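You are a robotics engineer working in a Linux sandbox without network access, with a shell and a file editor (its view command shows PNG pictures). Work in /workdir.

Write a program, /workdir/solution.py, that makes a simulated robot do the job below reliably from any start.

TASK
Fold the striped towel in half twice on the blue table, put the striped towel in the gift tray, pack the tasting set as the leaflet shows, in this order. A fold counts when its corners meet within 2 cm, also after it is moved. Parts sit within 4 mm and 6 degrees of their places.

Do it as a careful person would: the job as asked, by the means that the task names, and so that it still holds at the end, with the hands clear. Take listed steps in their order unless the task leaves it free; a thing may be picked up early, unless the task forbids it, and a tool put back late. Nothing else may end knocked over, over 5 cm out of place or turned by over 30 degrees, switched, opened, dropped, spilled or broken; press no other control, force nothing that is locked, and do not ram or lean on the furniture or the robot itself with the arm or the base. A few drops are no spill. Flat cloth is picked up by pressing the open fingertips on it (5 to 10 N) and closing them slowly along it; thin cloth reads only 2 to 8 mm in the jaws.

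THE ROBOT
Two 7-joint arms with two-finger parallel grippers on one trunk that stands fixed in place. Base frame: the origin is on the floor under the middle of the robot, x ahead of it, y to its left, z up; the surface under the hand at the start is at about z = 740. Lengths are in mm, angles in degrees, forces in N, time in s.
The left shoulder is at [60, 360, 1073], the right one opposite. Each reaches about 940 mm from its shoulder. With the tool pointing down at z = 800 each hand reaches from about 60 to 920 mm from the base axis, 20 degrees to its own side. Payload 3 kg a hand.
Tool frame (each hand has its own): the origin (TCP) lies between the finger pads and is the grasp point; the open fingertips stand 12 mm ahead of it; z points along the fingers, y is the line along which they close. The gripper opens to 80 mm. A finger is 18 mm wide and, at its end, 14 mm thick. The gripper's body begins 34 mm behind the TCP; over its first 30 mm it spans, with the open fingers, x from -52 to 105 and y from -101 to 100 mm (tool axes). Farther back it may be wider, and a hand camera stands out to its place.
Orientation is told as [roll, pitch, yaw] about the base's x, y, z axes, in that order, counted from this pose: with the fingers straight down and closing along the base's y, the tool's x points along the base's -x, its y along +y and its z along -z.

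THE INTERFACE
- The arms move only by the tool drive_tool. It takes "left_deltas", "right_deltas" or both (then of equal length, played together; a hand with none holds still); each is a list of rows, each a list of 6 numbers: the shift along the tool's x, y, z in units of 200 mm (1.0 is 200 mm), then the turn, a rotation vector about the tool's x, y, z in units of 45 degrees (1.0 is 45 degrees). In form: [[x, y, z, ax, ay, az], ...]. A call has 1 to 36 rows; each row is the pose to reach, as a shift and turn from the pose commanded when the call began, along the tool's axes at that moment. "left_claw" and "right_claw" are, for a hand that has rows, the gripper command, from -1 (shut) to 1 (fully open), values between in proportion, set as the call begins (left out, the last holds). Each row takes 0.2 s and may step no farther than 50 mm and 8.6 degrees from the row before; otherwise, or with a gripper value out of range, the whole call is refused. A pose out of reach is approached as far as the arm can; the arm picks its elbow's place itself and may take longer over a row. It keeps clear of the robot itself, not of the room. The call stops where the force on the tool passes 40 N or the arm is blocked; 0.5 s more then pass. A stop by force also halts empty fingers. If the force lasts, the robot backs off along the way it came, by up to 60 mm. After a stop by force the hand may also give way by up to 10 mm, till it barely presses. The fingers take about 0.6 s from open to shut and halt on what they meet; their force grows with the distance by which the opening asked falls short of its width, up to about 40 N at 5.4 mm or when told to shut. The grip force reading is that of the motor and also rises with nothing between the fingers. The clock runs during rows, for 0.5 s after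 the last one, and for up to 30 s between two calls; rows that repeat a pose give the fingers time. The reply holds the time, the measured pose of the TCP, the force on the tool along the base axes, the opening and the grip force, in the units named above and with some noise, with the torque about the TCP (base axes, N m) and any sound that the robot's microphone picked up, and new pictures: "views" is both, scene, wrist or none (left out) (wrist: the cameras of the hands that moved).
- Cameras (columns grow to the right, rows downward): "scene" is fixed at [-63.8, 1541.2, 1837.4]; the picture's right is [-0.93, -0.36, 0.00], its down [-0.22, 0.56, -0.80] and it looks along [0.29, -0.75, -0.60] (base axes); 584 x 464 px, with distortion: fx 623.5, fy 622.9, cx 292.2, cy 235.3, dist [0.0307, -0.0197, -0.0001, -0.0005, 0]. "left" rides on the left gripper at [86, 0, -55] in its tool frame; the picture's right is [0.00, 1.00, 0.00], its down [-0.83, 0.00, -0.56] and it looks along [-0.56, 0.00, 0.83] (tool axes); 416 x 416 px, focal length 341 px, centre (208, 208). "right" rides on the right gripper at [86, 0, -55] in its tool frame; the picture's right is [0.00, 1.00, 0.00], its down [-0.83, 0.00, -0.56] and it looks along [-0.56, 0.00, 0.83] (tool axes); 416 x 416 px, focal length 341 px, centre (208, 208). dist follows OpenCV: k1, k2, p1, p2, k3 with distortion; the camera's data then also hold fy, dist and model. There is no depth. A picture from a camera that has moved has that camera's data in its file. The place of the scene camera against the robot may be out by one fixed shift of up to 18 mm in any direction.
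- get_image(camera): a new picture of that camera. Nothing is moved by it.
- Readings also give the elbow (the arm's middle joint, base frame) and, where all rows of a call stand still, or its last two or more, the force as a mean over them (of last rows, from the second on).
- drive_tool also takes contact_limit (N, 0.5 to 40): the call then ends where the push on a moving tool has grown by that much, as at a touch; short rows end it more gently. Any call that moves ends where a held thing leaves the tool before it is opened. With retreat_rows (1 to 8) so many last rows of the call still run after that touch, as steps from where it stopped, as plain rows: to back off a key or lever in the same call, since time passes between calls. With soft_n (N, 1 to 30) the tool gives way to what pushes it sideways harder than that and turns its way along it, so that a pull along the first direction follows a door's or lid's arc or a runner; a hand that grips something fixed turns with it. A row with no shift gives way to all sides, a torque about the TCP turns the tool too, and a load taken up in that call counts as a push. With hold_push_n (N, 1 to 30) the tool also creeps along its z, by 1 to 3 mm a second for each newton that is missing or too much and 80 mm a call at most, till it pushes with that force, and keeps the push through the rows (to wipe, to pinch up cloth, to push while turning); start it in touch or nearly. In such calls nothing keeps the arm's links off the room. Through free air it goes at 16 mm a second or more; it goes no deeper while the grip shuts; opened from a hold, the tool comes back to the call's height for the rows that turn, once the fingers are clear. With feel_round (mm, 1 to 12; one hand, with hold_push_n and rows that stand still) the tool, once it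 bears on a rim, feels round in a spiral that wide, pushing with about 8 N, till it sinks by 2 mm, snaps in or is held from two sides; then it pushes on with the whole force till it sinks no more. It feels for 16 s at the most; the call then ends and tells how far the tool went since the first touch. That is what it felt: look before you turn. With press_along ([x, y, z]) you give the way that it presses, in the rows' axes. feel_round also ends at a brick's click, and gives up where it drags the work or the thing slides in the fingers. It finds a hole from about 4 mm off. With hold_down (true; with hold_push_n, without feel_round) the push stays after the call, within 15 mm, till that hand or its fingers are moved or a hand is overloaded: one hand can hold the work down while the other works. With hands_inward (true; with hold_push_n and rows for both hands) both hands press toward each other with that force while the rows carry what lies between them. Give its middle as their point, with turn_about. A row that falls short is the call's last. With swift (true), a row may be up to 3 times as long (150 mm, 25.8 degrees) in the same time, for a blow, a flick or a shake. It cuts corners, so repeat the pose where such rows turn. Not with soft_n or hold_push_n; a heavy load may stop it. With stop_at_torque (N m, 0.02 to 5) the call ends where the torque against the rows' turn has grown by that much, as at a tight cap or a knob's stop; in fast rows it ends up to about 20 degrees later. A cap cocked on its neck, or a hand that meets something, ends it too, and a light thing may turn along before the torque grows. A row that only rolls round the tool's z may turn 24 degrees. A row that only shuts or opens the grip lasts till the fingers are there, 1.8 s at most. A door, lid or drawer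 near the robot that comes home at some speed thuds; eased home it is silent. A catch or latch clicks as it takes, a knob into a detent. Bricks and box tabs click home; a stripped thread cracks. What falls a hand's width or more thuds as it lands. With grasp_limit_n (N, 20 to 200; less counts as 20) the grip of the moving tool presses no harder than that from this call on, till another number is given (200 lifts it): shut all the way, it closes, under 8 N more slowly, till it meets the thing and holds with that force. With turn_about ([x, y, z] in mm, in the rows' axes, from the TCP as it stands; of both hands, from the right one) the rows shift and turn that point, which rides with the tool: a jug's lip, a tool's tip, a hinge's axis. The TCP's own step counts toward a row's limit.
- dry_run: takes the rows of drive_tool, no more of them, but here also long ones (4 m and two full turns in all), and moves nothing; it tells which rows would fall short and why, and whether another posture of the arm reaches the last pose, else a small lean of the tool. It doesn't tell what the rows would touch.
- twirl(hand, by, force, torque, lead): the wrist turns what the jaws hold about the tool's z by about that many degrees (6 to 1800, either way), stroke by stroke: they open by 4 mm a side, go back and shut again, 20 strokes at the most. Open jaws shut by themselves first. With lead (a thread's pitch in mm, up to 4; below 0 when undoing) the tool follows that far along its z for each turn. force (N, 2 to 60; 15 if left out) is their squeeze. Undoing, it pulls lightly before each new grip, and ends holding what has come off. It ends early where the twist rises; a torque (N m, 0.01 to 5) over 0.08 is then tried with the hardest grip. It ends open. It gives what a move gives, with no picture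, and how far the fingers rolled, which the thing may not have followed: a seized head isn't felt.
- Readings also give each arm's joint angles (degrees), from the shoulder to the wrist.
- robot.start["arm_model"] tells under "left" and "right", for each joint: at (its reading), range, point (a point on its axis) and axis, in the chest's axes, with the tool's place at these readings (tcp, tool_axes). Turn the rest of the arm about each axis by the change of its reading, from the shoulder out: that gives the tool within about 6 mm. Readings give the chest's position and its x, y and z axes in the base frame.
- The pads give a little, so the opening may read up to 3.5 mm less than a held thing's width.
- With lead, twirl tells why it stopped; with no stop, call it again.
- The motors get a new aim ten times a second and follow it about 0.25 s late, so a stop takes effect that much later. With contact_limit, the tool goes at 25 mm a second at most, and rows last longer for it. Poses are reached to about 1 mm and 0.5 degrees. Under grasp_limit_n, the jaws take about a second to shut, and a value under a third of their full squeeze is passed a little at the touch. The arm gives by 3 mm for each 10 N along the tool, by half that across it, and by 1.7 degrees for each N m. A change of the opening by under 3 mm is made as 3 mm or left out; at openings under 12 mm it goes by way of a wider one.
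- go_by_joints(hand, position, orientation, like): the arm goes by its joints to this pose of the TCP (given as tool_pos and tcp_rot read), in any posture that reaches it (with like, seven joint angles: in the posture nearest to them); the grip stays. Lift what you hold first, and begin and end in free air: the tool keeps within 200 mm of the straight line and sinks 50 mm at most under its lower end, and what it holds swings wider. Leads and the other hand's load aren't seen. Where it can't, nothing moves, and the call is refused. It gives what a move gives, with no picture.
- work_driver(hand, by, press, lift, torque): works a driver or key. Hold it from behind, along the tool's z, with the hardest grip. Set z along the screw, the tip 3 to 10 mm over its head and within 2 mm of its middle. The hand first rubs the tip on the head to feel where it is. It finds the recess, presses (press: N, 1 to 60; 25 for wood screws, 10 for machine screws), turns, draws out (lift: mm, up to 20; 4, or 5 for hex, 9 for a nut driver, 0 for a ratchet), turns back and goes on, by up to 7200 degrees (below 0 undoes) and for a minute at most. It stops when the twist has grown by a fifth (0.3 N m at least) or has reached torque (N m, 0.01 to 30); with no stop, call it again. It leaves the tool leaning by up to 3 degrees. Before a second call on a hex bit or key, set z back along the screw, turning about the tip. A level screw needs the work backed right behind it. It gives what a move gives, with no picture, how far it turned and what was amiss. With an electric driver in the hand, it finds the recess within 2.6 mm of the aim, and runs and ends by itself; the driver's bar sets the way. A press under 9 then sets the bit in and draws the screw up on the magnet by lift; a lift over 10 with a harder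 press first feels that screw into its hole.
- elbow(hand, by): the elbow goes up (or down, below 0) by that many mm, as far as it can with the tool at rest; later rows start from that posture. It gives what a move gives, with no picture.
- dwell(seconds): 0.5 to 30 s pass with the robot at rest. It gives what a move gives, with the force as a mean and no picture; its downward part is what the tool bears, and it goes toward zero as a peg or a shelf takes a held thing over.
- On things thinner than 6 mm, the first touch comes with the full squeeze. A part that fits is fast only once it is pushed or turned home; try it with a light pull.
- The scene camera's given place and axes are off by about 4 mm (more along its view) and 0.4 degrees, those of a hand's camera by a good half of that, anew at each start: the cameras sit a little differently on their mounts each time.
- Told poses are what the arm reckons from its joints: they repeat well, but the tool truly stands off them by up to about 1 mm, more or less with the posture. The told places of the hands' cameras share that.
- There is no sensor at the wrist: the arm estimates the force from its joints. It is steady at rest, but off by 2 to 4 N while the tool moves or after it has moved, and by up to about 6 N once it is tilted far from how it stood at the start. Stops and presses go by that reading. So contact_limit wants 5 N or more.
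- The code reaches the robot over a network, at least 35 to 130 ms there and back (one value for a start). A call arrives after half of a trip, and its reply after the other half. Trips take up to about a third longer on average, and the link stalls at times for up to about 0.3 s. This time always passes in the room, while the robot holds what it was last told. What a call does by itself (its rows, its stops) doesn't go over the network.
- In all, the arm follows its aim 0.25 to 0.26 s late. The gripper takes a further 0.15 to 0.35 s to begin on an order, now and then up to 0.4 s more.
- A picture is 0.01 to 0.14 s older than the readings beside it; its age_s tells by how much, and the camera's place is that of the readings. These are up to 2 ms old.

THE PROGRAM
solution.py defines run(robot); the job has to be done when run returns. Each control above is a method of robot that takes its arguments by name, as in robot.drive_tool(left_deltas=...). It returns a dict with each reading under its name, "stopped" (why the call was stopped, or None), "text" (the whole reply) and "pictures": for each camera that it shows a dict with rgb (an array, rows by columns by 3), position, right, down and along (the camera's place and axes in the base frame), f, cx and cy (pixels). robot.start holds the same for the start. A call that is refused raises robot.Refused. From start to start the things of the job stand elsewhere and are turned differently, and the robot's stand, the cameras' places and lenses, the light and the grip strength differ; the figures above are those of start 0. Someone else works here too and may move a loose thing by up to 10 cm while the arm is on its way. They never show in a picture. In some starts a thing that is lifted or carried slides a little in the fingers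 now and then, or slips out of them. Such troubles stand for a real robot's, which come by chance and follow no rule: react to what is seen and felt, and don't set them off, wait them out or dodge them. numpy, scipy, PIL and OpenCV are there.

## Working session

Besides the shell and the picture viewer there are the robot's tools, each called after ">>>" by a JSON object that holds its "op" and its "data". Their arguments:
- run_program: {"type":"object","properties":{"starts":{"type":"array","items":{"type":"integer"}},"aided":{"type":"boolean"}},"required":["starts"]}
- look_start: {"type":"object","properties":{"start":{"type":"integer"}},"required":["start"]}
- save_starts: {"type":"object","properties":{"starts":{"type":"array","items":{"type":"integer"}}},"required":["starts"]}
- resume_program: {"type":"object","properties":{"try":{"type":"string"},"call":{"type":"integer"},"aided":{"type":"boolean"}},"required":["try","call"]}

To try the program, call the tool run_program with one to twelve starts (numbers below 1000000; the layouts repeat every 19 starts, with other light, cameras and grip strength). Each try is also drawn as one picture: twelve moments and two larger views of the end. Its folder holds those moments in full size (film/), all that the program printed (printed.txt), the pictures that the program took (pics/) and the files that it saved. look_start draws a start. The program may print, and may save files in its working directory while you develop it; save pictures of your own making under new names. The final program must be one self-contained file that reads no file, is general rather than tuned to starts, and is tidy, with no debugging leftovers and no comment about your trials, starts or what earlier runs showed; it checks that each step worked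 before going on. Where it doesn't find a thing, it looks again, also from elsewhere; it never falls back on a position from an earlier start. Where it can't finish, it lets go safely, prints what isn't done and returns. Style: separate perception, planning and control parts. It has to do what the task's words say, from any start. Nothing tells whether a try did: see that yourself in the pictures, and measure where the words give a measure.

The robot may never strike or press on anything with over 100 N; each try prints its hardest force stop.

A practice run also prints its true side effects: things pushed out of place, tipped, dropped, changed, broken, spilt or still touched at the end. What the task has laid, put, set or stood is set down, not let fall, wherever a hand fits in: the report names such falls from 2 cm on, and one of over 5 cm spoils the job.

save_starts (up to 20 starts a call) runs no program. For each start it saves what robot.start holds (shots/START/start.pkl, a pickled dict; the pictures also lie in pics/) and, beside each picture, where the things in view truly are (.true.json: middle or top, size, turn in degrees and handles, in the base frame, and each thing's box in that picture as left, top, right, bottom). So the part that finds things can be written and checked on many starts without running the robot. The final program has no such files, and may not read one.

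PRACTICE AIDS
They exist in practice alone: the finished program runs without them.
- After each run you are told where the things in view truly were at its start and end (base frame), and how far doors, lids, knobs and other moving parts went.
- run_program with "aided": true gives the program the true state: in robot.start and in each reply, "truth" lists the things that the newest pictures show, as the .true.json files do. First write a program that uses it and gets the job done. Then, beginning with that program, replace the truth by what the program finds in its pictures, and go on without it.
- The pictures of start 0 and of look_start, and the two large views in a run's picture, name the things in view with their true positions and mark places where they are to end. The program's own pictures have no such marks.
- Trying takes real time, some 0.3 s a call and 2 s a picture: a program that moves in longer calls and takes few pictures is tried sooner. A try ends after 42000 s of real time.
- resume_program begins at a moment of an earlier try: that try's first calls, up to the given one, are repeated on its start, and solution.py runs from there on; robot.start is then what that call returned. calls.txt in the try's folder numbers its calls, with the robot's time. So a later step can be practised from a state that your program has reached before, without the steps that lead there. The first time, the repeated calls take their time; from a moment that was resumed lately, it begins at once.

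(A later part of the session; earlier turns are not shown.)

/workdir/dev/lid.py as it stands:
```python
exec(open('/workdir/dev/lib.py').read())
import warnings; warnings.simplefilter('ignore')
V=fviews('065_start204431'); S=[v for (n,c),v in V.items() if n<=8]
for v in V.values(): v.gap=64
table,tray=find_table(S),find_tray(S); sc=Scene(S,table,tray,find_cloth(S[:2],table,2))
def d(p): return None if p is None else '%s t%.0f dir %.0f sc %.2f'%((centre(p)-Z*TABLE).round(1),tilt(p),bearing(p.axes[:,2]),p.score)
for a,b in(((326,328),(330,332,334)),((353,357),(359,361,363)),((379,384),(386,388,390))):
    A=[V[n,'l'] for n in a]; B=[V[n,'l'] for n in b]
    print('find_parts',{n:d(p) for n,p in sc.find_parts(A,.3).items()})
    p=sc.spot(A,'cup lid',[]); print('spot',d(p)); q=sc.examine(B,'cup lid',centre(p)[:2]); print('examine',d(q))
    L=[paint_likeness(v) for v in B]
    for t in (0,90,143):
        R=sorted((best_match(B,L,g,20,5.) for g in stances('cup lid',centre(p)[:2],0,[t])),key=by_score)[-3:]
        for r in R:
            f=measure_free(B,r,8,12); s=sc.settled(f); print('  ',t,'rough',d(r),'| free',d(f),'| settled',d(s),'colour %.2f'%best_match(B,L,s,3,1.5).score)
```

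```bash
cd /workdir; cat src/j_job.py
```

```text
# ======================================================================================
# The job
# ======================================================================================

class Worker:
    """Gets the hands about the table and finds out what is on it."""

    def __init__(self, robot):
        self.rig, self.scene = Rig(robot), None
        self.held = {}  # by hand, the part in its jaws, in the tool's axes
        self.lost_at = {}  # by name, where a part was last

    def way(self, hand, goal):
        start = self.rig.pose(hand)
        points, lowest = hand_points(70), np.clip(min(start[0][2], goal[0][2]) - TABLE, 110, 200)
        if hand in self.held:
            points, lowest = np.vstack([points, hull(self.held[hand]), hull(self.held[hand]) + Z * MOST_SLIDE]), 0
        return route(self.scene, hand, start, goal, points, lowest)

    def go(self, goals, **options):
        self.rig.move({hand: self.way(hand, goal) for hand, goal in goals.items()}, **options)

    def rest(self, hand, aside=0.0):
        """Takes an empty hand out of the way, to its own side."""
        contorted, aside = self.rig.is_contorted(hand), max(aside, SIDE[hand] * self.rig.pose(hand)[0][1])
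        pose = rest_pose(hand, aside, 340 if contorted else 240)
        try:
            self.go({hand: pose})
        except OutOfReach:
            contorted = True
        if contorted:
            self.rig.straighten(hand, pose[0])

    def travel(self, hand, goal, **options):
        """Takes one hand anywhere; the other makes room first."""
        if self.rig.is_contorted(hand) and hand not in self.held:
            self.rest(hand)
        other, way = OTHER[hand], self.way(hand, goal)
        aside = max(SIDE[other] * backed(pose, back)[0][1] for pose in way for back in (0, 150)) + 330
        if SIDE[other] * self.rig.pose(other)[0][1] < aside:
            self.rest(other, aside + 25)
        self.rig.move({hand: way}, **options)

    def look_from(self, poses):
        """Views from a pair of poses that are high enough to be reached in a straight line."""
        self.rig.move({hand: [pose] for hand, pose in poses.items()}, jaws=64)
        return self.rig.look(*HANDS)

    def survey(self):
        views = []
        for ahead, aside in ((520, 295), (650, 200), (600, 450)):
            views += self.look_from({hand: look_pose(above((ahead, SIDE[hand] * aside), 0), 600, 0, 26) for hand in HANDS})
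            table = find_table(views)
            towel = table and find_cloth(views, table, 2)
            if towel is not None:
                break
        else:
            raise Trouble("the table and the towel were not found")
        for poses in survey_poses(table, strip_middle(towel)):
            views += self.look_from(poses)
        table, tray = find_table(views), find_tray(views)
        if tray is None:
            views += self.look_from(survey_poses(table, strip_middle(towel) - 150)[0])
            tray = find_tray(views)
        if tray is None:
            raise Trouble("the tray was not found")
        self.scene = Scene(views, table, tray, towel)
        self.scene.loose = self.scene.find_parts(views, 0.5)

    def watch(self, target, distance, twists):
        """Views of a point, from several sides, by the nearer hand."""
        hand, views = min(HANDS, key=lambda each: apart(target, SHOULDER[each])), []
        for twist in twists:
            self.travel(hand, watch_pose(self.scene, hand, target, distance, twist), jaws=64)
            views += self.rig.look(hand)
        return views

    def search(self, name, place, empty):
        """Looks for a part round a place, then closely at what seems to be it; notes where that was wrong."""
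        scene, views = self.scene, self.watch(above(place, 20), 450, (-25, 45))
        scene.update(scene.find_parts(views, 0.65))
        scene.loose.pop(name, None)
        for _ in range(3):
            part = scene.spot(views, name, empty)
            if part is None or part.score < 0.1:
                return
            place = centre(part)
            if part.score < 0.45 or not stands_on_table(part):
                part = scene.examine(self.watch(place, 290, (-40, 50, 140)), name, place[:2])
            if part and part.score > 0.17:
                scene.loose[name] = part
                return
            empty.append(place)

    def find(self, name):
        """Where a loose part is; if that is not known, it is looked for where it was last, then all over the table."""
        scene, empty = self.scene, []
        places = [self.lost_at[name]] if name in self.lost_at else []
        places += [(scene.table.edge + ahead, y) for y, ahead in ((350, 180), (350, 450), (0, 250), (-400, 150), (-400, 420))]
        for place in sorted(places, key=lambda each: apart(each, places[0])):
            if name not in scene.loose:
                with suppress(Trouble):
                    self.search(name, place, empty)
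        if name not in scene.loose:
            raise Trouble(f"the {name} was not found")
        return scene.loose[name]

    def watch_tray(self, twists):
        """Views of the whole tray, whose place is taken anew from them."""
        tray = self.scene.tray
        views = self.watch(above(0.3 * tray.middle + 0.7 * tray.compartment(), 15), 470, twists)
        self.scene.move_tray(find_tray(views) or tray)
        return views


class Packer(Worker):
    """Handles the parts of the tasting set."""

    def confirm(self, hand, part):
        """The exact place of a part below the hand, if it is still about there."""
        view, = self.rig.look(hand)
        if stands_on_table(part):
            exact, likeness = seek_standing(view, part)
            if likeness > 0.25 and exact.score > 0.3:
                return exact
        else:
            exact = measure_free([view], part, 1, 2)
            if exact.score > 0.4 and norm(centre(exact) - centre(part)) < 8:
                return part._replace(foot=part.foot + centre(exact) - centre(part))
        raise Trouble(f"the {part.name} is not where it should be")

    def pick(self, name, option):
        rig, hand, part = self.rig, option.hand, self.scene.loose[name]
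        self.scene.failed_grips.append((centre(part), option))
        self.travel(hand, hover_pose(part, option), jaws=opening_for(part))
        self.lost_at[name] = self.scene.loose.pop(name).foot
        part = self.confirm(hand, part)
        rig.move({hand: [hover_pose(part, option, 24)]}, 30)
        part = self.confirm(hand, part)
        pose = grip_pose(part, option)
        rig.move({hand: [hover_pose(part, option, 18)]})
        if rig.feel(hand, pose, 5) and norm(rig.pose(hand)[0] - pose[0]) > (4 if stands_on_table(part) else 10):
            raise Trouble(f"the fingers met something at the {name}")
        rig.set_jaws([hand], 0, grasp_limit_n=25)
        widths = [KINDS[name].width] if tilt(part) < 10 else [2 * section.radius for section in KINDS[name].sections]
        if all(abs(rig.gap(hand) - width + 1) > 3.5 for width in widths):
            raise Trouble(f"the jaws missed the {name}")
        held = in_tool(part, rig.pose(hand))
        self.held[hand] = held._replace(foot=held.foot - Y * centre(held)[1])
        self.scene.failed_grips.pop()
        rig.heard_snap = False

    def measure_grip(self, hand, view):
        """Checks how the part sits in the jaws."""
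        name = self.held[hand].name
        if self.rig.gap(hand) < KINDS[name].width - 6:
            raise Trouble(f"the {name} has slipped out")
        part = measure_held(view, in_base(self.held[hand], view.tool))
        if part.score < 0.3:
            raise Trouble(f"the {name} cannot be made out in the jaws")
        self.held[hand] = in_tool(part, view.tool)
        if tilt(part) > MOST_SWING:
            raise Trouble(f"the {name} has turned in the jaws")
        return self.held[hand]

    def release(self, hand, rise, opening=0.0):
        part = in_base(self.held.pop(hand), self.rig.pose(hand))
        self.lost_at[part.name] = part.foot
        self.rig.set_jaws([hand], max(self.rig.gap(hand) + 11, opening))
        self.rig.move({hand: [backed(self.rig.pose(hand), rise)]}, 25)

    def set_down(self, hand, spot):
        rig, name = self.rig, self.held[hand].name
        option = table_option(self.scene, hand, upright(name, spot), [wrist_angles(hand, rig.pose(hand))[1]])
        self.travel(hand, grip_pose(upright(name, spot, 22), option))
        held = self.measure_grip(hand, *rig.look(hand))
        rig.feel(hand, setting_pose(held, rig.pose(hand), spot - Z * 5))
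        self.scene.loose[name] = upright(name, in_base(held, rig.pose(hand)).foot)
        self.release(hand, 50)

    def lay_down(self, hand, near, angle):
        """Rests the part in the jaws on a roomy spot, as near to a tilt as may be."""
        spot = free_spot(self.scene, self.held[hand].name, near, [hand], room=165, reach=620)[0]
        pose = landing(self.scene, hand, self.held[hand], spot, angle)
        self.travel(hand, shifted(pose, Z * 22))
        self.rig.feel(hand, shifted(pose, -Z * 12))
        self.release(hand, 60, 76)

    def stand_up(self, name):
        """Takes a fallen part one step toward standing on its foot."""
        grip, angle = righting(self.scene, self.scene.loose[name])
        self.pick(name, grip)
        self.lay_down(grip.hand, self.lost_at[name], angle)

    def is_seated(self, hand):
        part = in_base(self.held[hand], self.rig.pose(hand))
        return part.foot[2] - TABLE < 0.6 * SEATS[part.name].home + 0.4 * SEATS[part.name].entry

    def insert(self, option):
        """Lowers the part in the jaws into its seat; if it catches, it feels round, and then aims anew."""
        rig, scene, hand = self.rig, self.scene, option.hand
        name = self.held[hand].name
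        seat = SEATS[name]
        for _ in range(3):
            self.travel(hand, aim_pose(name, scene.tray.hole(seat.hole), option))
            view, = rig.look(hand)
            held, target = self.measure_grip(hand, view), measure_seat(view, scene, name)
            if target.support < 0.5:
                self.free_hands()
                self.watch_tray((-25, 45))
                if seat.base:
                    self.lost_at[seat.base] = scene.packed.pop(seat.base).foot
                raise Trouble(f"the seat of the {name} is not where it should be")
            scene.move_tray(scene.tray._replace(middle=scene.tray.middle + target.values - scene.tray.hole(seat.hole)))
            over = setting_pose(held, view.tool, above(target.values, seat.entry + 4))
            rig.move({hand: [shifted(over, Z * 56), over]}, 30)
            rig.move({hand: [over]})
            rig.feel(hand, shifted(over, Z * (seat.home - seat.entry - 8)))
            if not self.is_seated(hand):
                rig.stay([hand], 2, hold_push_n=8, feel_round=2.5)
            if self.is_seated(hand):
                return
        raise Trouble(f"the {name} does not go in")

    def press_home(self, hand, lid):
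        """Presses a caddy's lid down with the fingertips, ever harder, till it snaps on."""
        rig = self.rig
        home = (lid.foot + Z * (tallness(lid.name) + 12), rig.pose(hand)[1])
        rig.move({hand: [shifted(home, Z * 16)] * 3}, jaws=20)
        rig.feel(hand, shifted(home, -Z * 3))
        if rig.pose(hand)[0][2] > home[0][2] + 5:
            raise Trouble(f"the {lid.name} lies askew")
        for push in (12, 30):
            if not rig.heard_snap:
                rig.stay([hand], 8, hold_push_n=push)
        if not rig.heard_snap:
            rig.play({hand: [shifted(rig.pose(hand), -Z * depth) for depth in np.linspace(1, 16, 16)]})
        rig.shift([hand], Z * 30)

    def finish(self, name, option):
        """Presses a part home if it needs that, and checks that it sits in its seat."""
        scene, hand, seat = self.scene, option.hand, SEATS[name]
        home = upright(name, scene.tray.hole(seat.hole), seat.home)
        if seat.snaps:
            self.press_home(hand, home)
        self.travel(hand, aim_pose(name, home.foot, option), jaws=64)
        part, _ = seek_standing(*self.rig.look(hand), home)
        if part.score < 0.5 or apart(part.foot, home.foot) > 8:
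            raise Trouble(f"the {name} is not in its seat")
        scene.packed[name] = part

    def pack(self, name):
        """Packs a part, or else brings it within reach of the hand that can."""
        scene, part = self.scene, self.scene.loose[name]
        seatings = sorted(seat_option(scene, hand, name) for hand in HANDS)
        if scene.is_home(part):
            self.travel(seatings[0].hand, hover_pose(scene.loose.pop(name), seatings[0], 40))
            return self.finish(name, seatings[0])
        for seating in seatings:
            grip = table_option(scene, seating.hand, part, [seating.pitch])
            if grip.cost < FEASIBLE / 2 and seating.cost < seatings[0].cost + FEASIBLE / 2:
                self.pick(name, grip)
                self.insert(seating)
                self.release(grip.hand, 30)
                return self.finish(name, seating)
        grip, spot = relocation(scene, name, [seatings[0].hand])
        self.pick(name, grip)
        self.set_down(grip.hand, spot)

    def still_holds(self, hand):
        """Whether a part is in the jaws, once they have had time to shut on nothing."""
        if hand in self.held:
            self.rig.stay([hand], 6)
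        return hand in self.held and self.rig.gap(hand) > 8

    def put_away(self, hand):
        """Puts the part in the jaws down: upright on a free spot, else as it hangs, else where the hand is."""
        rig, part = self.rig, in_base(self.held[hand], self.rig.pose(hand))
        with suppress(Trouble):
            if tilt(part) <= MOST_SWING:
                self.set_down(hand, free_spot(self.scene, part.name, part.foot, [hand])[0])
        with suppress(Trouble):
            if self.still_holds(hand):
                self.lay_down(hand, part.foot, 0)
        with suppress(Trouble):
            if self.still_holds(hand):
                height = underside(in_base(self.held[hand], rig.pose(hand)))
                rig.feel(hand, shifted(rig.pose(hand), -Z * (height + 5)))

    def free_hands(self):
        """Lets go of whatever is still in the jaws and lifts the open hands."""
        rig = self.rig
        for hand in HANDS:
            if self.still_holds(hand):
                self.put_away(hand)
            if hand in self.held:
                self.lost_at[self.held.pop(hand).name] = rig.pose(hand)[0]
            if rig.pose(hand)[0][2] < TABLE + 150:
                rig.set_jaws([hand], max(rig.gap(hand), 66))
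                with suppress(Trouble):
                    rig.move({hand: [backed(rig.pose(hand), 60)]}, 25)

    def keep_at(self, name, step, done):
        """Takes a step with a part till the aim is reached; after any trouble the part is found and stood up again."""
        for _ in range(12):
            part = self.find(name)
            if tilt(part) < 10 and done(part):
                return
            try:
                (step if tilt(part) < 10 else self.stand_up)(name)
            except Trouble as trouble:
                print(f"Trying again: {trouble}.")
                self.free_hands()
            if name in self.scene.packed:
                return
        raise Trouble(f"the {name} could not be handled")

    def pack_set(self):
        """Packs the missing parts in their order, going back to any that has left its seat."""
        scene = self.scene
        for _ in range(len(SEATS) + 4):
            name = next((each for each in SEATS if each not in scene.packed), None)
            if name is None:
                return
            self.keep_at(name, self.pack, lambda part: SEATS[part.name].base not in (None, *scene.packed))
        raise Trouble("the parts do not stay in their seats")


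class Folder(Packer):
    """Handles the towel."""

    def move_aside(self, name):
        """Takes a part out of the way of the folding; the other hand holds the towel down if the part touches it."""
        rig, scene = self.rig, self.scene
        part, (grip, spot) = scene.loose[name], relocation(scene, name, least_y=folding_limit(scene)[1] + 15)
        self.pick(name, grip)
        if scene.touches_towel(part):
            other, (anchor, pull) = OTHER[grip.hand], parting(scene, part)
            self.go({other: backed(anchor, 45)}, jaws=50)
            rig.press_on_cloth(other, anchor, 50, 9, hold_down=True)
            rig.shift([grip.hand], Z * 1.5, pull + Z * 1.5, step=6)
            rig.shift([grip.hand], Z * 30, step=15)
            rig.move({other: [backed(anchor, 120)]})
        self.set_down(grip.hand, spot)

    def clear_for_folding(self):
        far, left = folding_limit(self.scene)
        for name in SEATS:
            self.keep_at(name, self.move_aside, lambda part: part.foot[0] > far or part.foot[1] > left)

    def inspect_towel(self, place, folds):
        """Measures the towel, which is expected near a place and folded so often; tells how often it is."""
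        scene = self.scene
        for _ in range(3):
            self.go(close_poses(place), jaws=64)
            views = self.rig.look(*HANDS)
            scene.table = measure_edge(views, scene.table)
            corners = find_cloth(views, scene.table, 2 * 2 ** folds)
            if corners is not None and count_folds(corners) is not None:
                scene.towel = corners
                return count_folds(corners)
            place = place + (50, 0) if corners is None else corners.mean(0) + (20, 0)
        raise Trouble("the towel does not lie as it should")

    def fold_once(self):
        rig, plan = self.rig, first_fold(self.scene)
        rig.shift(["left"], Y * 120, jaws=42)
        for hand in HANDS[::-1]:
            self.go({hand: shifted(plan[hand][0], Z * 45)}, jaws=42)
            rig.pinch(hand, plan[hand][0], 42, 6)
        rig.move({hand: hang + hang[-1:] * 3 for hand, (_, hang, _) in plan.items()}, 25)
        rig.move({hand: lay for hand, (_, _, lay) in plan.items()}, 20)
        rig.set_jaws(HANDS, 40)
        rig.shift(HANDS, (0, -8, 20), Z * 170, step=25)
        rig.shift(["left"], (-60, 240, 60))
        return np.mean([lay[-1][0][:2] for _, _, lay in plan.values()], 0) + (0, STRIP_WIDTH / 2), 1

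    def draw_to_edge(self):
        """Slides the strip till its near end overhangs the table's edge."""
        rig, strip = self.rig, self.scene.towel
        pose, shift = (above(strip[:2].mean(0) + (44, 0), 1), attitude(0)), 1.04 * slide_to_edge(self.scene.table, strip)
        self.go({"left": shifted(close_poses(strip.mean(0))["left"], Y * 120), "right": shifted(pose, Z * 34)}, jaws=50)
        rig.press_on_cloth("right", pose, 50, 5)
        rig.shift(["right"], X * shift, X * shift, step=6, hold_push_n=5)
        rig.shift(["right"], Z * 60, step=25)
        return strip.mean(0) + (shift, 0), 1

    def leave_edge(self, plan):
        """Lets go of the strip's end and takes the hands back the way they came."""
        self.rig.set_jaws(HANDS, 80)
        self.rig.move({hand: scoop[2::-1] for hand, (scoop, _, _) in plan.items()}, 25)

    def scoop_up(self, plan):
        """Takes the overhanging end of the strip in both hands; if one misses it, it is let go again."""
        rig = self.rig
        rig.move({hand: scoop[:1] for hand, (scoop, _, _) in plan.items()}, jaws=80)
        rig.move({hand: scoop[1:3] for hand, (scoop, _, _) in plan.items()}, 25)
        rig.move({hand: scoop[3:4] for hand, (scoop, _, _) in plan.items()}, 12)
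        rig.move({hand: scoop[4:] for hand, (scoop, _, _) in plan.items()}, 6, 3)
        for opening in plan["left"][1]:
            rig.move({hand: [rig.pose(hand), closing[opening]] for hand, (_, closing, _) in plan.items()}, 9, jaws=opening)
        if min(map(rig.gap, HANDS)) < 1.3:
            self.leave_edge(plan)
            raise Trouble("the jaws missed the towel's end")

    def turn_page(self, plan):
        """Carries the strip's end over to the far end; if that is cut short, it is laid back at the edge."""
        rig = self.rig
        try:
            rig.move({hand: page[:3] for hand, (_, _, page) in plan.items()}, 20)
            rig.move({hand: page[3:] for hand, (_, _, page) in plan.items()}, 15)
        except Trouble:
            rig.move({hand: [page[0], closing[0]] for hand, (_, closing, page) in plan.items()}, 15)
            self.leave_edge(plan)
            raise

    def fold_again(self):
        rig, strip = self.rig, self.scene.towel
        plan = second_fold(self.scene.table, strip)
        self.scoop_up(plan)
        self.turn_page(plan)
        far, (right, left) = strip[2:, 0].mean(), strip[2:, 1]
        ends = [blue_begins([view], far + 6, right + 8, left - 8, 2, (18, 8, 3)) for view in rig.look(*HANDS)]
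        rig.move({hand: [page_landing(hand, rig.pose(hand), np.clip(end, far - 3, far + 18))]
                  for hand, end in zip(HANDS, ends)}, 12)
        rig.set_jaws(HANDS, 24)
        rig.move({hand: page_retreat(hand, rig.pose(hand)) for hand in HANDS}, 15)
        rig.move({hand: [shifted(rig.pose(hand), (0, SIDE[hand] * 70, 60))] for hand in HANDS})
        return strip[2:].mean(0) - (PACKAGE_DEPTH / 2, 0), 2

    def let_go_of_towel(self):
        """Lowers the hands that pinch the towel, opens them and lifts them."""
        rig = self.rig
        hands = [hand for hand in HANDS if rig.gap(hand) < 12]
        if hands:
            with suppress(Trouble):
                rig.move({hand: [shifted(rig.pose(hand), Z * min(TABLE + 45 - rig.pose(hand)[0][2], 0))] for hand in hands}, 20)
            rig.set_jaws(hands, 36)
            rig.shift(hands, Z * 120)

    def fold_towel(self):
        expected = self.scene.towel.mean(0), 0
        for _ in range(9):
            folds = self.inspect_towel(*expected)
            if folds == 2:
                if not corners_meet(self.scene.towel):
                    raise Trouble("the corners of the folded towel do not meet")
                return
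            for hand in HANDS:
                self.rig.straighten(hand, self.rig.pose(hand)[0])
            at_edge = abs(slide_to_edge(self.scene.table, self.scene.towel)) < 3.5
            try:
                expected = self.fold_once() if folds == 0 else self.fold_again() if at_edge else self.draw_to_edge()
            except Trouble as trouble:
                print(f"Trying again: {trouble}.")
                self.let_go_of_towel()
                self.free_hands()
        raise Trouble("the towel could not be folded")

    def lay_in_tray(self):
        rig, scene = self.rig, self.scene
        corner, facing = scene.towel[1], DIAGONAL
        for _ in range(3):
            pinch, path = drag_to_tray(scene, corner, facing)
            try:
                self.travel("right", shifted(pinch, Z * 42), jaws=56)
                rig.pinch("right", pinch, 56, 8)
                rig.move({"right": path}, 25)
            except Trouble as trouble:
                print(f"Trying again: {trouble}.")
            corner = rig.pose("right")[0]
            self.let_go_of_towel()
            views = self.watch_tray([30])
            if lies_in_tray(cloth_patch(views, scene.table, 15), scene.tray):
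                return
            patch = cloth_patch(self.watch(above(corner, 10), 520, (-25, 45)), scene.table, 10)
            if patch is None:
                break
            corner = min(rectangle(patch), key=lambda each: apart(each, corner))
            facing = wrap(bearing(corner - rectangle(patch).mean(0)), -90)
        raise Trouble("the towel does not lie within the tray")

    def check_result(self):
        """Looks the tray over, and puts back a part that has left its seat."""
        scene, views = self.scene, self.watch_tray([30])
        likenesses = [paint_likeness(view) for view in views]
        for name in sorted(set(SEATS) - {seat.base for seat in SEATS.values()}):
            if best_match(views, likenesses, scene.packed[name], 6, 1.5).score < 0.25:
                self.lost_at[name] = scene.packed.pop(name).foot
        self.pack_set()
        if not lies_in_tray(cloth_patch(views, scene.table, 15), scene.tray):
            raise Trouble("the towel no longer lies within the tray")


def run(robot):
    worker = Folder(robot)
    steps = [("look at the table", worker.survey), ("make room for folding", worker.clear_for_folding),
             ("fold the towel twice", worker.fold_towel), ("put the towel in the tray", worker.lay_in_tray),
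             ("pack the tasting set", worker.pack_set), ("check the result", worker.check_result)]
    try:
        while steps:
            steps[0][1]()
            steps.pop(0)
    except (Trouble, robot.Refused) as trouble:
        print(f"Stopped: {trouble}. Not done: {', '.join(what for what, _ in steps)}.")
    if worker.scene:
        worker.free_hands()
        for hand in HANDS:
            with suppress(Trouble):
                worker.rest(hand)
```

```bash
cd /workdir; cat src/h_plan.py
```

```text
# ======================================================================================
# Planning
# ======================================================================================

# ---------------------------------------------------------------- poses, reach and room

CLUTTER_HEIGHT = 280.0
FEASIBLE = 40.0  # the highest cost of a pose that can still be taken


def shifted(pose, shift):
    return pose[0] + shift, pose[1]


def backed(pose, distance):
    """The pose drawn back along the fingers."""
    return shifted(pose, -distance * pose[1][:, 2])


def look_pose(target, distance, yaw, pitch):
    """The pose from which the hand's camera has a point in the middle of its picture."""
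    rotation = attitude(yaw, pitch)
    return target - rotation @ (CAMERA_AT + distance * CAMERA_ALONG), rotation


def twisted(hand, place, twist):
    """The yaw that is turned inward by a twist from the line that leads from a shoulder to a place."""
    return bearing(place[:2] - SHOULDER[hand]) - SIDE[hand] * twist


def wrist_angles(hand, pose):
    """The tool's twist, pitch and roll."""
    roll, pitch, yaw = Rotation.from_matrix(pose[1] @ attitude(0)).as_euler("xyz", degrees=True)
    return np.array([wrap(SIDE[hand] * (twisted(hand, pose[0], 0) - yaw), 45), pitch, roll])


def strain(hand, pose):
    """How far a pose lies outside the arm's easy reach."""
    wrist = backed(pose, 212)[0]
    radius = apart(wrist, SHOULDER[hand])
    stretch = max(325 - radius, np.hypot(radius - 88, wrist[2] - 1073) - 690, 260 - apart(wrist, SHOULDER[OTHER[hand]]), 0)
    return stretch + 2 * max(abs(wrist_angles(hand, pose)[0] - 45) - 150, 0)


def overbend(hand, pose):
    """By how much the fingers point farther outward than the wrist bends."""
    wrist = backed(pose, 212)[0]
    forearm = 0.105 * apart(wrist, SHOULDER[hand]) + 0.07 * wrist[2] - 98
    return max(np.degrees(np.arcsin(pose[1][:2, 2] @ unit(wrist[:2] - SHOULDER[hand]))) + 4 - forearm, 0)


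def overreach(hand, places):
    """How far places lie too deep in the other arm's half."""
    return np.maximum(-SIDE[hand] * places[..., 1] - 150, 0)


def lattice(xs, ys, z):
    return np.stack(np.meshgrid(xs, ys, [z]), -1).reshape(-1, 3)


def hand_points(opening):
    """Points on the underside of the hand's body, wrist, camera and fingers, in the tool's axes."""
    across = opening / 2 + np.array([0, 14, 26])
    return np.concatenate([lattice([-26, 0, 26], np.linspace(-101, 101, 9), -36), lattice([-45, 45], [-45, 45], -200),
                           lattice([-52], [-16, 16], -33), lattice([65, 85, 105], [-14, 14], -42),
                           lattice([-11, 11], [-across[2], across[2]], -15),
                           lattice([-9, 9], np.r_[-across[:2], across[:2]], 12)])


def placed(points, pose):
    return pose[0] + points @ pose[1].T


def obstacles(scene, points, but_at=None):
    """For the tray's walls, its floor and each part: the level distances of points from it, and the z of its top."""
    parts = [(apart(points, centre(part)) - PART_RADIUS, TABLE + top(part)) for part in scene.parts(but_at)]
    return [(scene.tray.from_walls(points), TABLE + TRAY_HEIGHT), (scene.tray.outside(points), TABLE + TRAY_FLOOR), *parts]


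def clutter_gap(scene, points):
    return np.maximum(scene.from_clutter(points), points[..., 2] - TABLE - CLUTTER_HEIGHT).min(-1)


def cost(scene, hand, poses, opening, but_at=None):
    """How near the worst of some poses comes to other things and to the end of the arm's reach."""
    def of(pose):
        points = placed(hand_points(opening), pose)
        gaps = [np.maximum(distances, points[:, 2] - height).min() for distances, height in obstacles(scene, points, but_at)]
        shares = [strain(hand, pose) / 20, 1 - clutter_gap(scene, points) / 20, *(1 - np.array(gaps) / 11)]
        return FEASIBLE * (np.clip(shares, 0, None) ** 2).sum()

    return max(map(of, poses))


def route(scene, hand, start, goal, points, lowest):
    """Poses that carry the points from start to goal, round the shoulder and the clutter and low over the rest."""
    first, last = wrist_angles(hand, start), wrist_angles(hand, goal)
    inmost = min(350, apart(start[0], SHOULDER[hand]), apart(goal[0], SHOULDER[hand]))

    def level(bulge, early, late):
        pieces = max((apart(start[0], goal[0]) + bulge) / 35, np.abs(last - first).max() / 6.5 / (late - early))
        for t in np.linspace(0, 1, int(pieces) + 2):
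            position = (1 - t) * start[0] + t * goal[0] - X * bulge * np.sin(np.pi * t)
            outward = position[:2] - SHOULDER[hand]
            position[:2] = SHOULDER[hand] + outward * max(1, inmost / norm(outward))
            twist, pitch, roll = first + (last - first) * np.clip((t - early) / (late - early), 0, 1)
            yield position, attitude(twisted(hand, position, twist), pitch, roll)

    def effort(poses):
        gaps = clutter_gap(scene, np.array([placed(points, pose) for pose in poses]))
        return len(poses) + ((30 - gaps).clip(0) ** 2).sum() / 15

    def rise(pose):
        under = placed(points, pose)
        floor = np.max([np.where(distances < 15, height, TABLE) for distances, height in obstacles(scene, under)], 0)
        return max((floor + 18 - under[:, 2]).max(), TABLE + lowest - pose[0][2])

    poses = min((list(level(bulge, *spell)) for bulge in (0, 70, 140) for spell in ((0, 1), (0, 0.5), (0.5, 1))), key=effort)
    needed = np.array([pose[0][2] + rise(pose) for pose in poses])
    needed[[0, -1]] = np.maximum(needed[[0, -1]], (start[0][2], goal[0][2]))
    slope = max(22, abs(goal[0][2] - start[0][2]) / len(poses))
    steps = np.abs(np.subtract.outer(np.arange(len(poses)), np.arange(len(poses))))
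    heights = (needed - slope * (steps - 1).clip(0)).max(1)
    return [(np.r_[position[:2], height], rotation) for (position, rotation), height in zip(poses, heights)] + [goal]


def rest_pose(hand, aside, height=260.0):
    """A relaxed pose, some way out to the hand's own side."""
    place = np.array([400.0, SIDE[hand] * max(aside, 400.0)])
    return above(place, height), attitude(twisted(hand, place, 0))


def survey_poses(table, towel_y):
    """Pairs of poses from which the table is seen from different sides."""
    return [{hand: look_pose(above((table.edge + ahead, towel_y + SIDE[hand] * aside), 0), 560, SIDE[hand] * yaw, 8)
             for hand in HANDS} for ahead, aside, yaw in ((390, 400, 45), (260, 300, -45))]


def close_poses(place):
    """A pair of poses from which the towel is seen from both sides."""
    return {hand: look_pose(above(place + (30, SIDE[hand] * 120), 0), 420, -SIDE[hand] * 20, 12) for hand in HANDS}


def watch_pose(scene, hand, target, distance, twist):
    """The easiest pose, near a given twist, from which a point is seen."""
    poses = [look_pose(target, distance, twisted(hand, target, twist + more), pitch)
             for pitch in (12, 22, 0, 34, -12, 46) for more in (0, 40, 90)]
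    return min(poses, key=lambda pose: cost(scene, hand, [pose], 64))


# ---------------------------------------------------------------- handling the parts

Option = namedtuple("Option", "cost hand yaw pitch")
TWISTS, LEANS = range(-100, 200, 10), (0, -12, 12, -24, 24, 35)
LEAN_OVER = 49  # as far as the hand can lean near the table
MOST_SWING = 22  # how far a part may have turned in the jaws and still be set down upright
MOST_SLIDE = 16.0  # how far it may slide toward the fingertips and still be held
HOVER = 80.0  # the tool's height over a part from which that is measured


def opening_for(part):
    return 76 if tilt(part) > 10 else max(KINDS[part.name].width + 14, 40)


def grip_pose(part, option):
    """The pose in which the jaws hold a part, near its upper end."""
    along, lean = KINDS[part.name].grip, np.sin(np.radians(option.pitch))
    point = part.foot + part.axes[:, 2] * (along if tilt(part) < 120 else tallness(part.name) - along)
    point = point + 6 * lean * heading(option.yaw) * (tilt(part) > 10)
    return above(point, max(point[2] - TABLE, underside(part) + 15) + 9 * abs(lean)), attitude(option.yaw, option.pitch)


def hover_pose(part, option, height=HOVER):
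    pose = grip_pose(part, option)
    return backed(pose, TABLE + top(part) - pose[0][2] + height)


def aim_pose(name, place, option):
    """The pose from which both a part in the jaws and its seat are in view."""
    height = max(SEATS[name].entry + 62, max(seat.entry for seat in SEATS.values()) + MOST_SLIDE + 15)
    pose = grip_pose(upright(name, place, height), option)
    return shifted(pose, -36 * pose[1][:, 0])


def rated_grip(scene, part, hand, yaw, pitch):
    option = Option(0, hand, yaw, pitch)
    poses = [grip_pose(part, option), hover_pose(part, option)]
    effort = overreach(hand, part.foot) + 4 * overbend(hand, poses[0]) + 0.02 * abs(wrist_angles(hand, poses[0])[0] - 20)
    failures = sum(apart(place, centre(part)) < 30 and other.hand == hand and abs(wrap(other.yaw - yaw)) < 35
                   for place, other in scene.failed_grips)
    crowding = cost(scene, hand, poses, opening_for(part), centre(part))
    return option._replace(cost=crowding + effort + 0.4 * abs(pitch) + 10 * failures)


def table_option(scene, hand, part, pitches=LEANS):
    """The best way to take an upright part or to set it down."""
    return min(rated_grip(scene, part, hand, twisted(hand, part.foot, twist), pitch) for twist in TWISTS for pitch in pitches)


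def seat_option(scene, hand, name):
    """The best way to put a part in its seat."""
    def rated(twist, pitch):
        option = Option(0, hand, twisted(hand, place, twist), pitch)
        home = grip_pose(part, option)
        crowding = cost(scene, hand, [home, shifted(home, Z * 70), aim_pose(name, place, option)], opening_for(part) - 4, place)
        askew = abs(wrap(option.yaw - scene.tray.row, 0, 180))
        return option._replace(cost=crowding + 0.25 * overreach(hand, place) + abs(pitch) + 0.05 * askew + 0.02 * abs(twist - 20))

    place = scene.tray.hole(SEATS[name].hole)
    part = upright(name, place, SEATS[name].home)
    return min(rated(twist, pitch) for twist in TWISTS for pitch in LEANS[:3])


def free_spot(scene, name, near, hands, least_y=-np.inf, room=110.0, reach=720.0):
    """A place for a part, as near to another as may be, that some hands reach; and what it lacks."""
    table, places = scene.table, MAP[::6, ::6].reshape(-1, 3)
    x, y = places[:, 0], places[:, 1]
    lacks = [table.edge + room - 40 - x, table.right + room - 50 - y, y - table.left + room - 50, least_y - y,
             room + 30 - scene.from_clutter(places), room - scene.tray.outside(places)]
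    for hand in hands:
        radii = apart(places, SHOULDER[hand])
        lacks += [360 - radii, radii - reach, overreach(hand, places - SIDE[hand] * Y * 30)]
    lacks += [room - apart(places, centre(part)) for part in scene.parts() if part.name != name]
    lack = np.clip(lacks, 0, None).sum(0)
    best = np.argmin(apart(places, near) + 20 * lack)
    return places[best], lack[best]


def relocation(scene, name, hands=(), least_y=-np.inf):
    """How to take an upright part, and where to stand it so that some hands reach it."""
    part, plans = scene.loose[name], []
    for hand in HANDS:
        option = table_option(scene, hand, part)
        spot, lack = free_spot(scene, name, part.foot, {hand, *hands}, least_y)
        plans.append((option.cost + lack, option, spot))
    return min(plans, key=lambda plan: plan[0])[1:]


def righting(scene, part):
    """How to take a fallen part, and the tilt toward which to turn it.

    Where there is room, the hand leans toward its top to take it and back to put it down, which turns it
    toward upright. Else the part is only laid where there is such room.
    """
    angle, pointing = tilt(part), bearing(part.axes[:, 2])
    yaws = np.arange(0, 360, 15) if angle > 170 else pointing + np.array([0, 180])
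    grips = [rated_grip(scene, part, hand, yaw, pitch) for hand in HANDS for yaw in yaws for pitch in (*LEANS, LEAN_OVER)]
    raising = [grip for grip in grips if grip.cost < FEASIBLE and grip.pitch >= min(angle - 30, LEAN_OVER)
               and (angle > 170 or grip.yaw == pointing)]
    return (min(raising), 0) if raising else (min(grips), min(KINDS[part.name].tilts, key=lambda each: abs(each - angle)))


def landing(scene, hand, held, spot, angle):
    """The pose that rests the part in the jaws on a spot, as near to a tilt as the table lets the hand lean."""
    def resting_pose(twist, lean):
        rotation = attitude(twisted(hand, spot, twist), lean)
        return resting(held.name, spot[:2], 0, rotation @ held.axes).foot - rotation @ held.foot, rotation

    def lift(pose):
        return max(TABLE + 2 - placed(hand_points(60), pose)[:, 2].min(), 0)

    def shortfall(lean):
        pose = resting_pose(0, lean)
        return abs(tilt(in_base(held, pose)) - angle) + lift(pose) ** 2 / 3

    def awkwardness(twist):
        pose = resting_pose(twist, lean)
        part = in_base(held, pose)
        onward = rated_grip(scene, part, hand, bearing(part.axes[:, 2]), LEAN_OVER).cost if tilt(part) > 45 else 0
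        return cost(scene, hand, [pose, backed(pose, 60)], 76) + 4 * overbend(hand, pose) + onward + 0.03 * abs(twist - 120)

    lean = min(range(-45, LEAN_OVER), key=shortfall)
    pose = resting_pose(min(TWISTS, key=awkwardness), lean)
    return shifted(pose, Z * lift(pose))


def in_tool(part, pose):
    return part._replace(foot=(part.foot - pose[0]) @ pose[1], axes=pose[1].T @ part.axes)


def in_base(part, pose):
    return part._replace(foot=placed(part.foot, pose), axes=pose[1] @ part.axes)


def setting_pose(held, pose, foot):
    """The pose, turned as little as may be from another, that stands the part in the jaws upright on a point."""
    axis = np.cross(pose[1] @ held.axes[:, 2], Z)
    rotation = Rotation.from_rotvec(axis / np.sinc(np.arcsin(norm(axis)) / np.pi)).as_matrix() @ pose[1]
    return foot - rotation @ held.foot, rotation


# ---------------------------------------------------------------- folding the towel

PINCH_INSET, STRIP_SETBACK, OVERHANG, DRAG_HEIGHT = 8.0, 35.0, 15.0, 70.0
DIAGONAL = -127.0  # the way from the folded towel's open corner to its closed one
PAGE_YAW = {"left": -90.0, "right": 90.0}


def strip_middle(towel):
    """The y at which the towel is folded: near where it lies, and where both hands get at the table's edge."""
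    return float(np.clip(towel[:, 1].mean() - 10, -25, 30))


def folding_limit(scene):
    """The x and y up to which folding needs the table clear."""
    far, left = scene.towel.max(0)
    return np.array([max(scene.table.edge + 440, far + 100), max(strip_middle(scene.towel) + 215, left + 35)])


def parting(scene, part):
    """Where one hand holds the towel down, and the level pull by which the other frees a part that touches it."""
    outward = bearing(part.foot[:2] - scene.towel.mean(0))

    def crowding(swerve):
        end = part.foot + 70 * heading(outward + swerve)
        gaps = [apart(end, centre(other)) for other in scene.parts(part.foot)]
        return 0.1 * abs(swerve) - min(*gaps, scene.from_clutter(end) - 40, 110)

    anchor = above(part.foot - 175 * heading(outward), 0), attitude(outward, -12)
    return anchor, 70 * heading(outward + min(range(-40, 41, 20), key=crowding))


def middle_line(towel):
    """The direction and the ends of the open towel's middle line, whether or not a corner is crumpled."""
    yaw = np.median([wrap(bearing(edge), 0, 90) for edge in np.roll(towel, -1, 0) - towel])
    along, across = (towel @ turn(Z, yaw)[:2, :2]).T
    middle = np.median(across - np.array([1, -1, -1, 1]) * (TOWEL_WIDTH / 2 - 2))
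    return yaw, [above(end.mean() * heading(yaw) + middle * heading(yaw + 90), 0) for end in (along[:2], along[2:])]


def first_fold(scene):
    """Both hands pinch the middle line, lift the towel till its halves hang together, and lay it down sideways.

    Gives for each hand the pinch, the path that hangs the towel and the path that lays it.
    """
    yaw, (near, far) = middle_line(scene.towel)
    inward, left = heading(yaw) * PINCH_INSET, heading(yaw + 90) * 1.5
    pinches = {"right": near + inward + left, "left": far - inward + left}
    landing = above((scene.table.edge + STRIP_SETBACK + PINCH_INSET, strip_middle(scene.towel) - STRIP_WIDTH / 2), 0)
    ends = {"right": landing, "left": landing + X * apart(*pinches.values())}

    def awkwardness(lean):
        poses = [(pinches["left"] + Z * 12, attitude(yaw, lean)), (ends["left"] + Z * 19, attitude(0, lean))]
        return max(strain("left", pose) ** 2 / 10 - min(clutter_gap(scene, placed(hand_points(42), pose)), 0)
                   for pose in poses) - lean

    lean = min(range(0, -24, -4), key=awkwardness)
    leans = {"left": lean, "right": lean if strain("right", (landing, attitude(0, lean))) == 0 else 0}
    plan, width = {}, STRIP_WIDTH
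    for hand in HANDS:
        pinch = (pinches[hand], attitude(yaw, leans[hand]))
        path = [(ends[hand] + (0, back, height), attitude(0, leans[hand])) for back, height in
                ((width + 67, width + 25), (width + 52, width + 8), (width - 30, width - 14), (52, 72), (18, 35), (0, 19))]
        plan[hand] = pinch, [shifted(pinch, Z * 72), shifted(pinch, Z * (width + 27)), path[0]], path[1:]
    return plan


def slide_to_edge(table, strip):
    """How far along x the strip has to go for its near end to overhang the table's edge."""
    return table.edge - OVERHANG + TOWEL_DEPTH - strip[2:, 0].mean()


def page_pose(hand, x, y, height, lean):
    """A pose with the jaws closing along x, their tips leaning forward."""
    return above((x, y), height), turn(Y, -lean) @ attitude(PAGE_YAW[hand])


def fingertip_pose(hand, x, y, height, lean, opening):
    """The page pose that brings the lower fingertip to a place."""
    position, rotation = page_pose(hand, x, y, height, lean)
    return position + turn(Y, -lean) @ (opening / 2, 0, 12), rotation


def second_fold(table, strip):
    """Both hands scoop up the end that overhangs the table's edge and turn it over like a page.

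    Gives for each hand the fingertip's path, the poses in which the jaws close to each opening, and the page's path.
    """
    edge, far = table.edge, strip[2:, 0].mean()
    crease, drift = far - PACKAGE_DEPTH, strip[2, 1] - strip[1, 1] + 6.5
    plan = {}
    for hand, y in (("left", strip[:2, 1].mean() + 77), ("right", strip[:2, 1].mean() - 72)):
        scoop = [fingertip_pose(hand, edge + x, y, height, lean, 80) for x, height, lean in
                 ((-26, 100, 18), (-26, 25, 18), (-20, -18, 18), (-8, -18, 18), (0, 0, 26), (6, 14, 30))]
        scoop.insert(0, shifted(scoop[0], (70, SIDE[hand] * 30, 50)))
        closing = {opening: fingertip_pose(hand, edge + 7, y, height, 30, opening)
                   for opening, height in ((50, 17), (24, 19), (0, 20))}
        page = [page_pose(hand, x, y + share * drift, height, lean) for x, share, height, lean in
                ((edge + 35, 0.3, 72, 20), (crease - 30, 0.6, 129, 8), (crease + 19, 1, 144, 0),
                 (crease + 69, 1, 116, -13), (far - 35, 1, 69, -22))]
        plan[hand] = scoop, closing, page
    return plan


def page_landing(hand, pose, far):
    """The pose that lays the page's end on the far end of the lower half."""
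    return page_pose(hand, far - 15, pose[0][1], 28, -22)


def page_retreat(hand, pose):
    """The path on which the opened jaws leave the laid page."""
    x, y, height = pose[0] - Z * TABLE
    return [page_pose(hand, x + ahead, y, height + up, lean) for ahead, up, lean in ((22, 4, -22), (24, 40, -11), (-40, 150, 0))]


def trail(start, facing, controls):
    """A pinch pulled along a cubic curve: its places, the way the towel then points, and how slantwise it is pulled."""
    t = np.linspace(0, 1, 41)[:, None]
    places = (1 - t) ** 3 * start + 3 * t * (1 - t) * ((1 - t) * controls[0] + t * controls[1]) + t ** 3 * controls[2]
    facings, slants = [facing], []
    for step in np.diff(places, axis=0):
        slants.append(np.radians(wrap(bearing(step) - facings[-1])))
        facings.append(facings[-1] + np.degrees(slants[-1] - 2 * np.arctan(np.tan(slants[-1] / 2) * np.exp(-norm(step) / 130))))
    return places[1:], np.array(facings[1:]), np.array(slants)


def best_trail(scene, start, facing, final):
    """The gentlest trail that ends with the towel in the compartment, pointing a given way; and how bad it is."""
    def badness(values):
        places, facings, slants = trail(start, facing, [values[:2], values[2:], end])
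        lengths, radii = apart(places, np.vstack([start, places[:-1]])), apart(places, SHOULDER["right"])
        x, middle, edge = places[:, 0], places[:, 0] - 100 * heading(facings)[:, 0], scene.table.edge
        excess = [315 - radii, radii - 780, edge + 40 - x, edge + 100 - middle,
                  x - max(end[0], edge + 340), middle - max(end[0] + 100, edge + 310)]
        return (facings[-1] - final) ** 2 + lengths @ (0.02 + 0.1 * slants ** 4) + (np.clip(excess, 0, None) ** 2).mean(1).sum()

    ends = [scene.tray.compartment() + reach * heading(final)[:2] for reach in (100, 94, 88)]
    end = min(ends, key=lambda place: cost(scene, "right", [dragging_pose(place, 60, final, 12)], 36) // 10)
    guesses = [np.r_[start + 100 * heading(outset)[:2], end - 150 * heading(final)[:2]] for outset in (facing, -60)]
    fits = [minimize(badness, guess, method="Nelder-Mead", options={"maxfev": 400, "xatol": 2, "fatol": 0.2}) for guess in guesses]
    best = min(fits, key=lambda fit: fit.fun)
    return best.fun, *trail(start, facing, [best.x[:2], best.x[2:], end])[:2]


def dragging_pose(place, height, facing, lean=0.0):
    """The pose of the hand that holds the corner of the towel; it turns along with it as far as the wrist can."""
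    return above(place, height), attitude(min(facing + 180, twisted("right", place, 180)), lean)


def drag_to_tray(scene, corner, facing):
    """The right hand pinches the closed corner and draws the folded towel, which trails it, into the compartment.

    Gives the pinch and the path.
    """
    start, final = corner - 16 * heading(facing)[:2], wrap(scene.tray.row + DIAGONAL, -90, 180)
    _, places, facings = min((best_trail(scene, start, facing, final + about) for about in (0, 180)), key=lambda each: each[0])
    gone = np.cumsum(apart(places, np.vstack([start, places[:-1]])))
    left = gone[-1] - gone
    heights, leans = np.minimum(np.minimum(25 + 0.8 * gone, DRAG_HEIGHT), 40 + 0.5 * left), 12 * (1 - left / 150).clip(0)
    path = list(map(dragging_pose, places, heights, facings, leans))
    pinch = dragging_pose(start, 22 if scene.tray.covers(start, 35) else 3, facing)
    return pinch, path[1::2] + [shifted(path[-1], -Z * 11)]
```

```bash
cd /workdir; time python3 dev/lid.py
```

```text
find_parts {'cup lid': '[408.5 316.5  12.5] t0 dir 0 sc 0.86', 'infuser': '[325.  58.  20.] t0 dir 0 sc 0.38'}
spot [406.6 318.8  14. ] t174 dir -136 sc 0.87
examine [406.6 317.3  12.5] t0 dir 0 sc 0.80
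   0 rough [406.6 318.8  12.5] t0 dir 0 sc 0.78 | free [406.6 317.3  14.1] t1 dir 132 sc 0.98 | settled [406.6 317.3  12.5] t0 dir 0 sc 0.98 colour 0.81
   90 rough [416.6 328.8  27. ] t90 dir 60 sc 0.46 | free [416.1 327.2  13.3] t96 dir 51 sc 0.30 | settled [416.1 327.2  13.3] t96 dir 51 sc 0.30 colour 0.52
   90 rough [401.6 328.8  27. ] t90 dir 120 sc 0.46 | free [400.1 328.9  13.9] t87 dir 121 sc 0.38 | settled [400.1 328.9  13.9] t87 dir 121 sc 0.38 colour 0.49
   90 rough [406.6 333.8  27. ] t90 dir 90 sc 0.50 | free [406.1 333.   21.4] t95 dir 91 sc 0.32 | settled [406.1 333.   21.4] t95 dir 91 sc 0.32 colour 0.49
   143 rough [406.6 318.8  15.1] t143 dir -90 sc 0.69 | free [406.6 317.3   8.2] t177 dir -53 sc 0.93 | settled [406.6 317.3   8.2] t177 dir -53 sc 0.93 colour 0.81
   143 rough [406.6 318.8  15.1] t143 dir -30 sc 0.69 | free [406.7 317.2   8. ] t177 dir -48 sc 0.94 | settled [406.7 317.2   8. ] t177 dir -48 sc 0.94 colour 0.81
   143 rough [406.6 318.8  15.1] t143 dir -60 sc 0.70 | free [406.7 317.2   8.1] t177 dir -56 sc 0.95 | settled [406.7 317.2   8.1] t177 dir -56 sc 0.95 colour 0.81
find_parts {'cup lid': '[460.  273.5  12.5] t0 dir 0 sc 0.85', 'infuser': '[323.5  60.   20. ] t0 dir 0 sc 0.35'}
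spot [459.  273.6   9.9] t174 dir -72 sc 0.85
examine [458.6 272.1   8.2] t178 dir -63 sc 0.78
   0 rough [459.  273.6  12.5] t0 dir 0 sc 0.78 | free [458.5 272.2  14.1] t2 dir 115 sc 0.96 | settled [458.5 272.2  12.5] t0 dir 0 sc 0.96 colour 0.80
   90 rough [474.  273.6  27. ] t90 dir 0 sc 0.45 | free [474.8 273.7  25.4] t80 dir -4 sc 0.21 | settled [474.8 273.7  25.4] t80 dir -4 sc 0.21 colour 0.51
   90 rough [469.  283.6  27. ] t90 dir 60 sc 0.45 | free [468.6 282.6  16.7] t92 dir 51 sc 0.31 | settled [468.6 282.6  16.7] t92 dir 51 sc 0.31 colour 0.52
   90 rough [459.  288.6  27. ] t90 dir 90 sc 0.49 | free [460.6 286.4  13.9] t98 dir 85 sc 0.31 | settled [460.6 286.4  13.9] t98 dir 85 sc 0.31 colour 0.51
   143 rough [459.  273.6  15.1] t143 dir -90 sc 0.68 | free [458.6 272.1   8.2] t177 dir -63 sc 0.95 | settled [458.6 272.1   8.2] t177 dir -63 sc 0.95 colour 0.81
   143 rough [459.  273.6  15.1] t143 dir -60 sc 0.68 | free [458.6 272.    8.1] t177 dir -63 sc 0.95 | settled [458.6 272.    8.1] t177 dir -63 sc 0.95 colour 0.81
   143 rough [459.  273.6  15.1] t143 dir -30 sc 0.69 | free [458.6 272.1   8.1] t177 dir -56 sc 0.95 | settled [458.6 272.1   8.1] t177 dir -56 sc 0.95 colour 0.81
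find_parts {'cup lid': '[475.  283.   12.5] t0 dir 0 sc 0.35', 'infuser': '[323.5  16.5  20. ] t0 dir 0 sc 0.31', 'red caddy': '[320.5 249.5  32. ] t0 dir 0 sc 0.31'}
spot [473.5 286.3  15.1] t143 dir -130 sc 0.24
examine [472.8 284.5  15.1] t143 dir -111 sc 0.18
   0 rough [473.5 276.3  12.5] t0 dir 0 sc 0.27 | free [474.  277.1  12.6] t11 dir -131 sc 0.28 | settled [474.  277.1  12.5] t0 dir 0 sc 0.28 colour 0.35
   90 rough [468.5 281.3  27. ] t90 dir -150 sc 0.52 | free [467.9 284.1  32.3] t92 dir -135 sc 0.35 | settled [467.9 284.1  32.3] t92 dir -135 sc 0.35 colour 0.58
   90 rough [468.5 281.3  27. ] t90 dir -120 sc 0.60 | free [467.  279.4  29.4] t89 dir -121 sc 0.58 | settled [467.  279.4  29.4] t89 dir -121 sc 0.58 colour 0.67
   90 rough [468.5 286.3  27. ] t90 dir 60 sc 0.64 | free [470.4 285.3  29.2] t91 dir 59 sc 0.74 | settled [470.4 285.3  29.2] t91 dir 59 sc 0.74 colour 0.71
   143 rough [468.5 276.3  15.1] t143 dir 30 sc 0.41 | free [470.2 276.7  17.9] t146 dir 37 sc 0.27 | settled [470.2 276.7  15.1] t143 dir 37 sc 0.27 colour 0.47
   143 rough [468.5 281.3  15.1] t143 dir 90 sc 0.44 | free [466.  281.1  16. ] t141 dir 73 sc 0.34 | settled [466.  281.1  15.1] t143 dir 73 sc 0.34 colour 0.51
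   143 rough [468.5 281.3  15.1] t143 dir 60 sc 0.44 | free [466.2 281.1  16.2] t141 dir 72 sc 0.33 | settled [466.2 281.1  15.1] t143 dir 72 sc 0.33 colour 0.51
real	0m25.390s
user	0m25.125s
sys	0m0.749s
```

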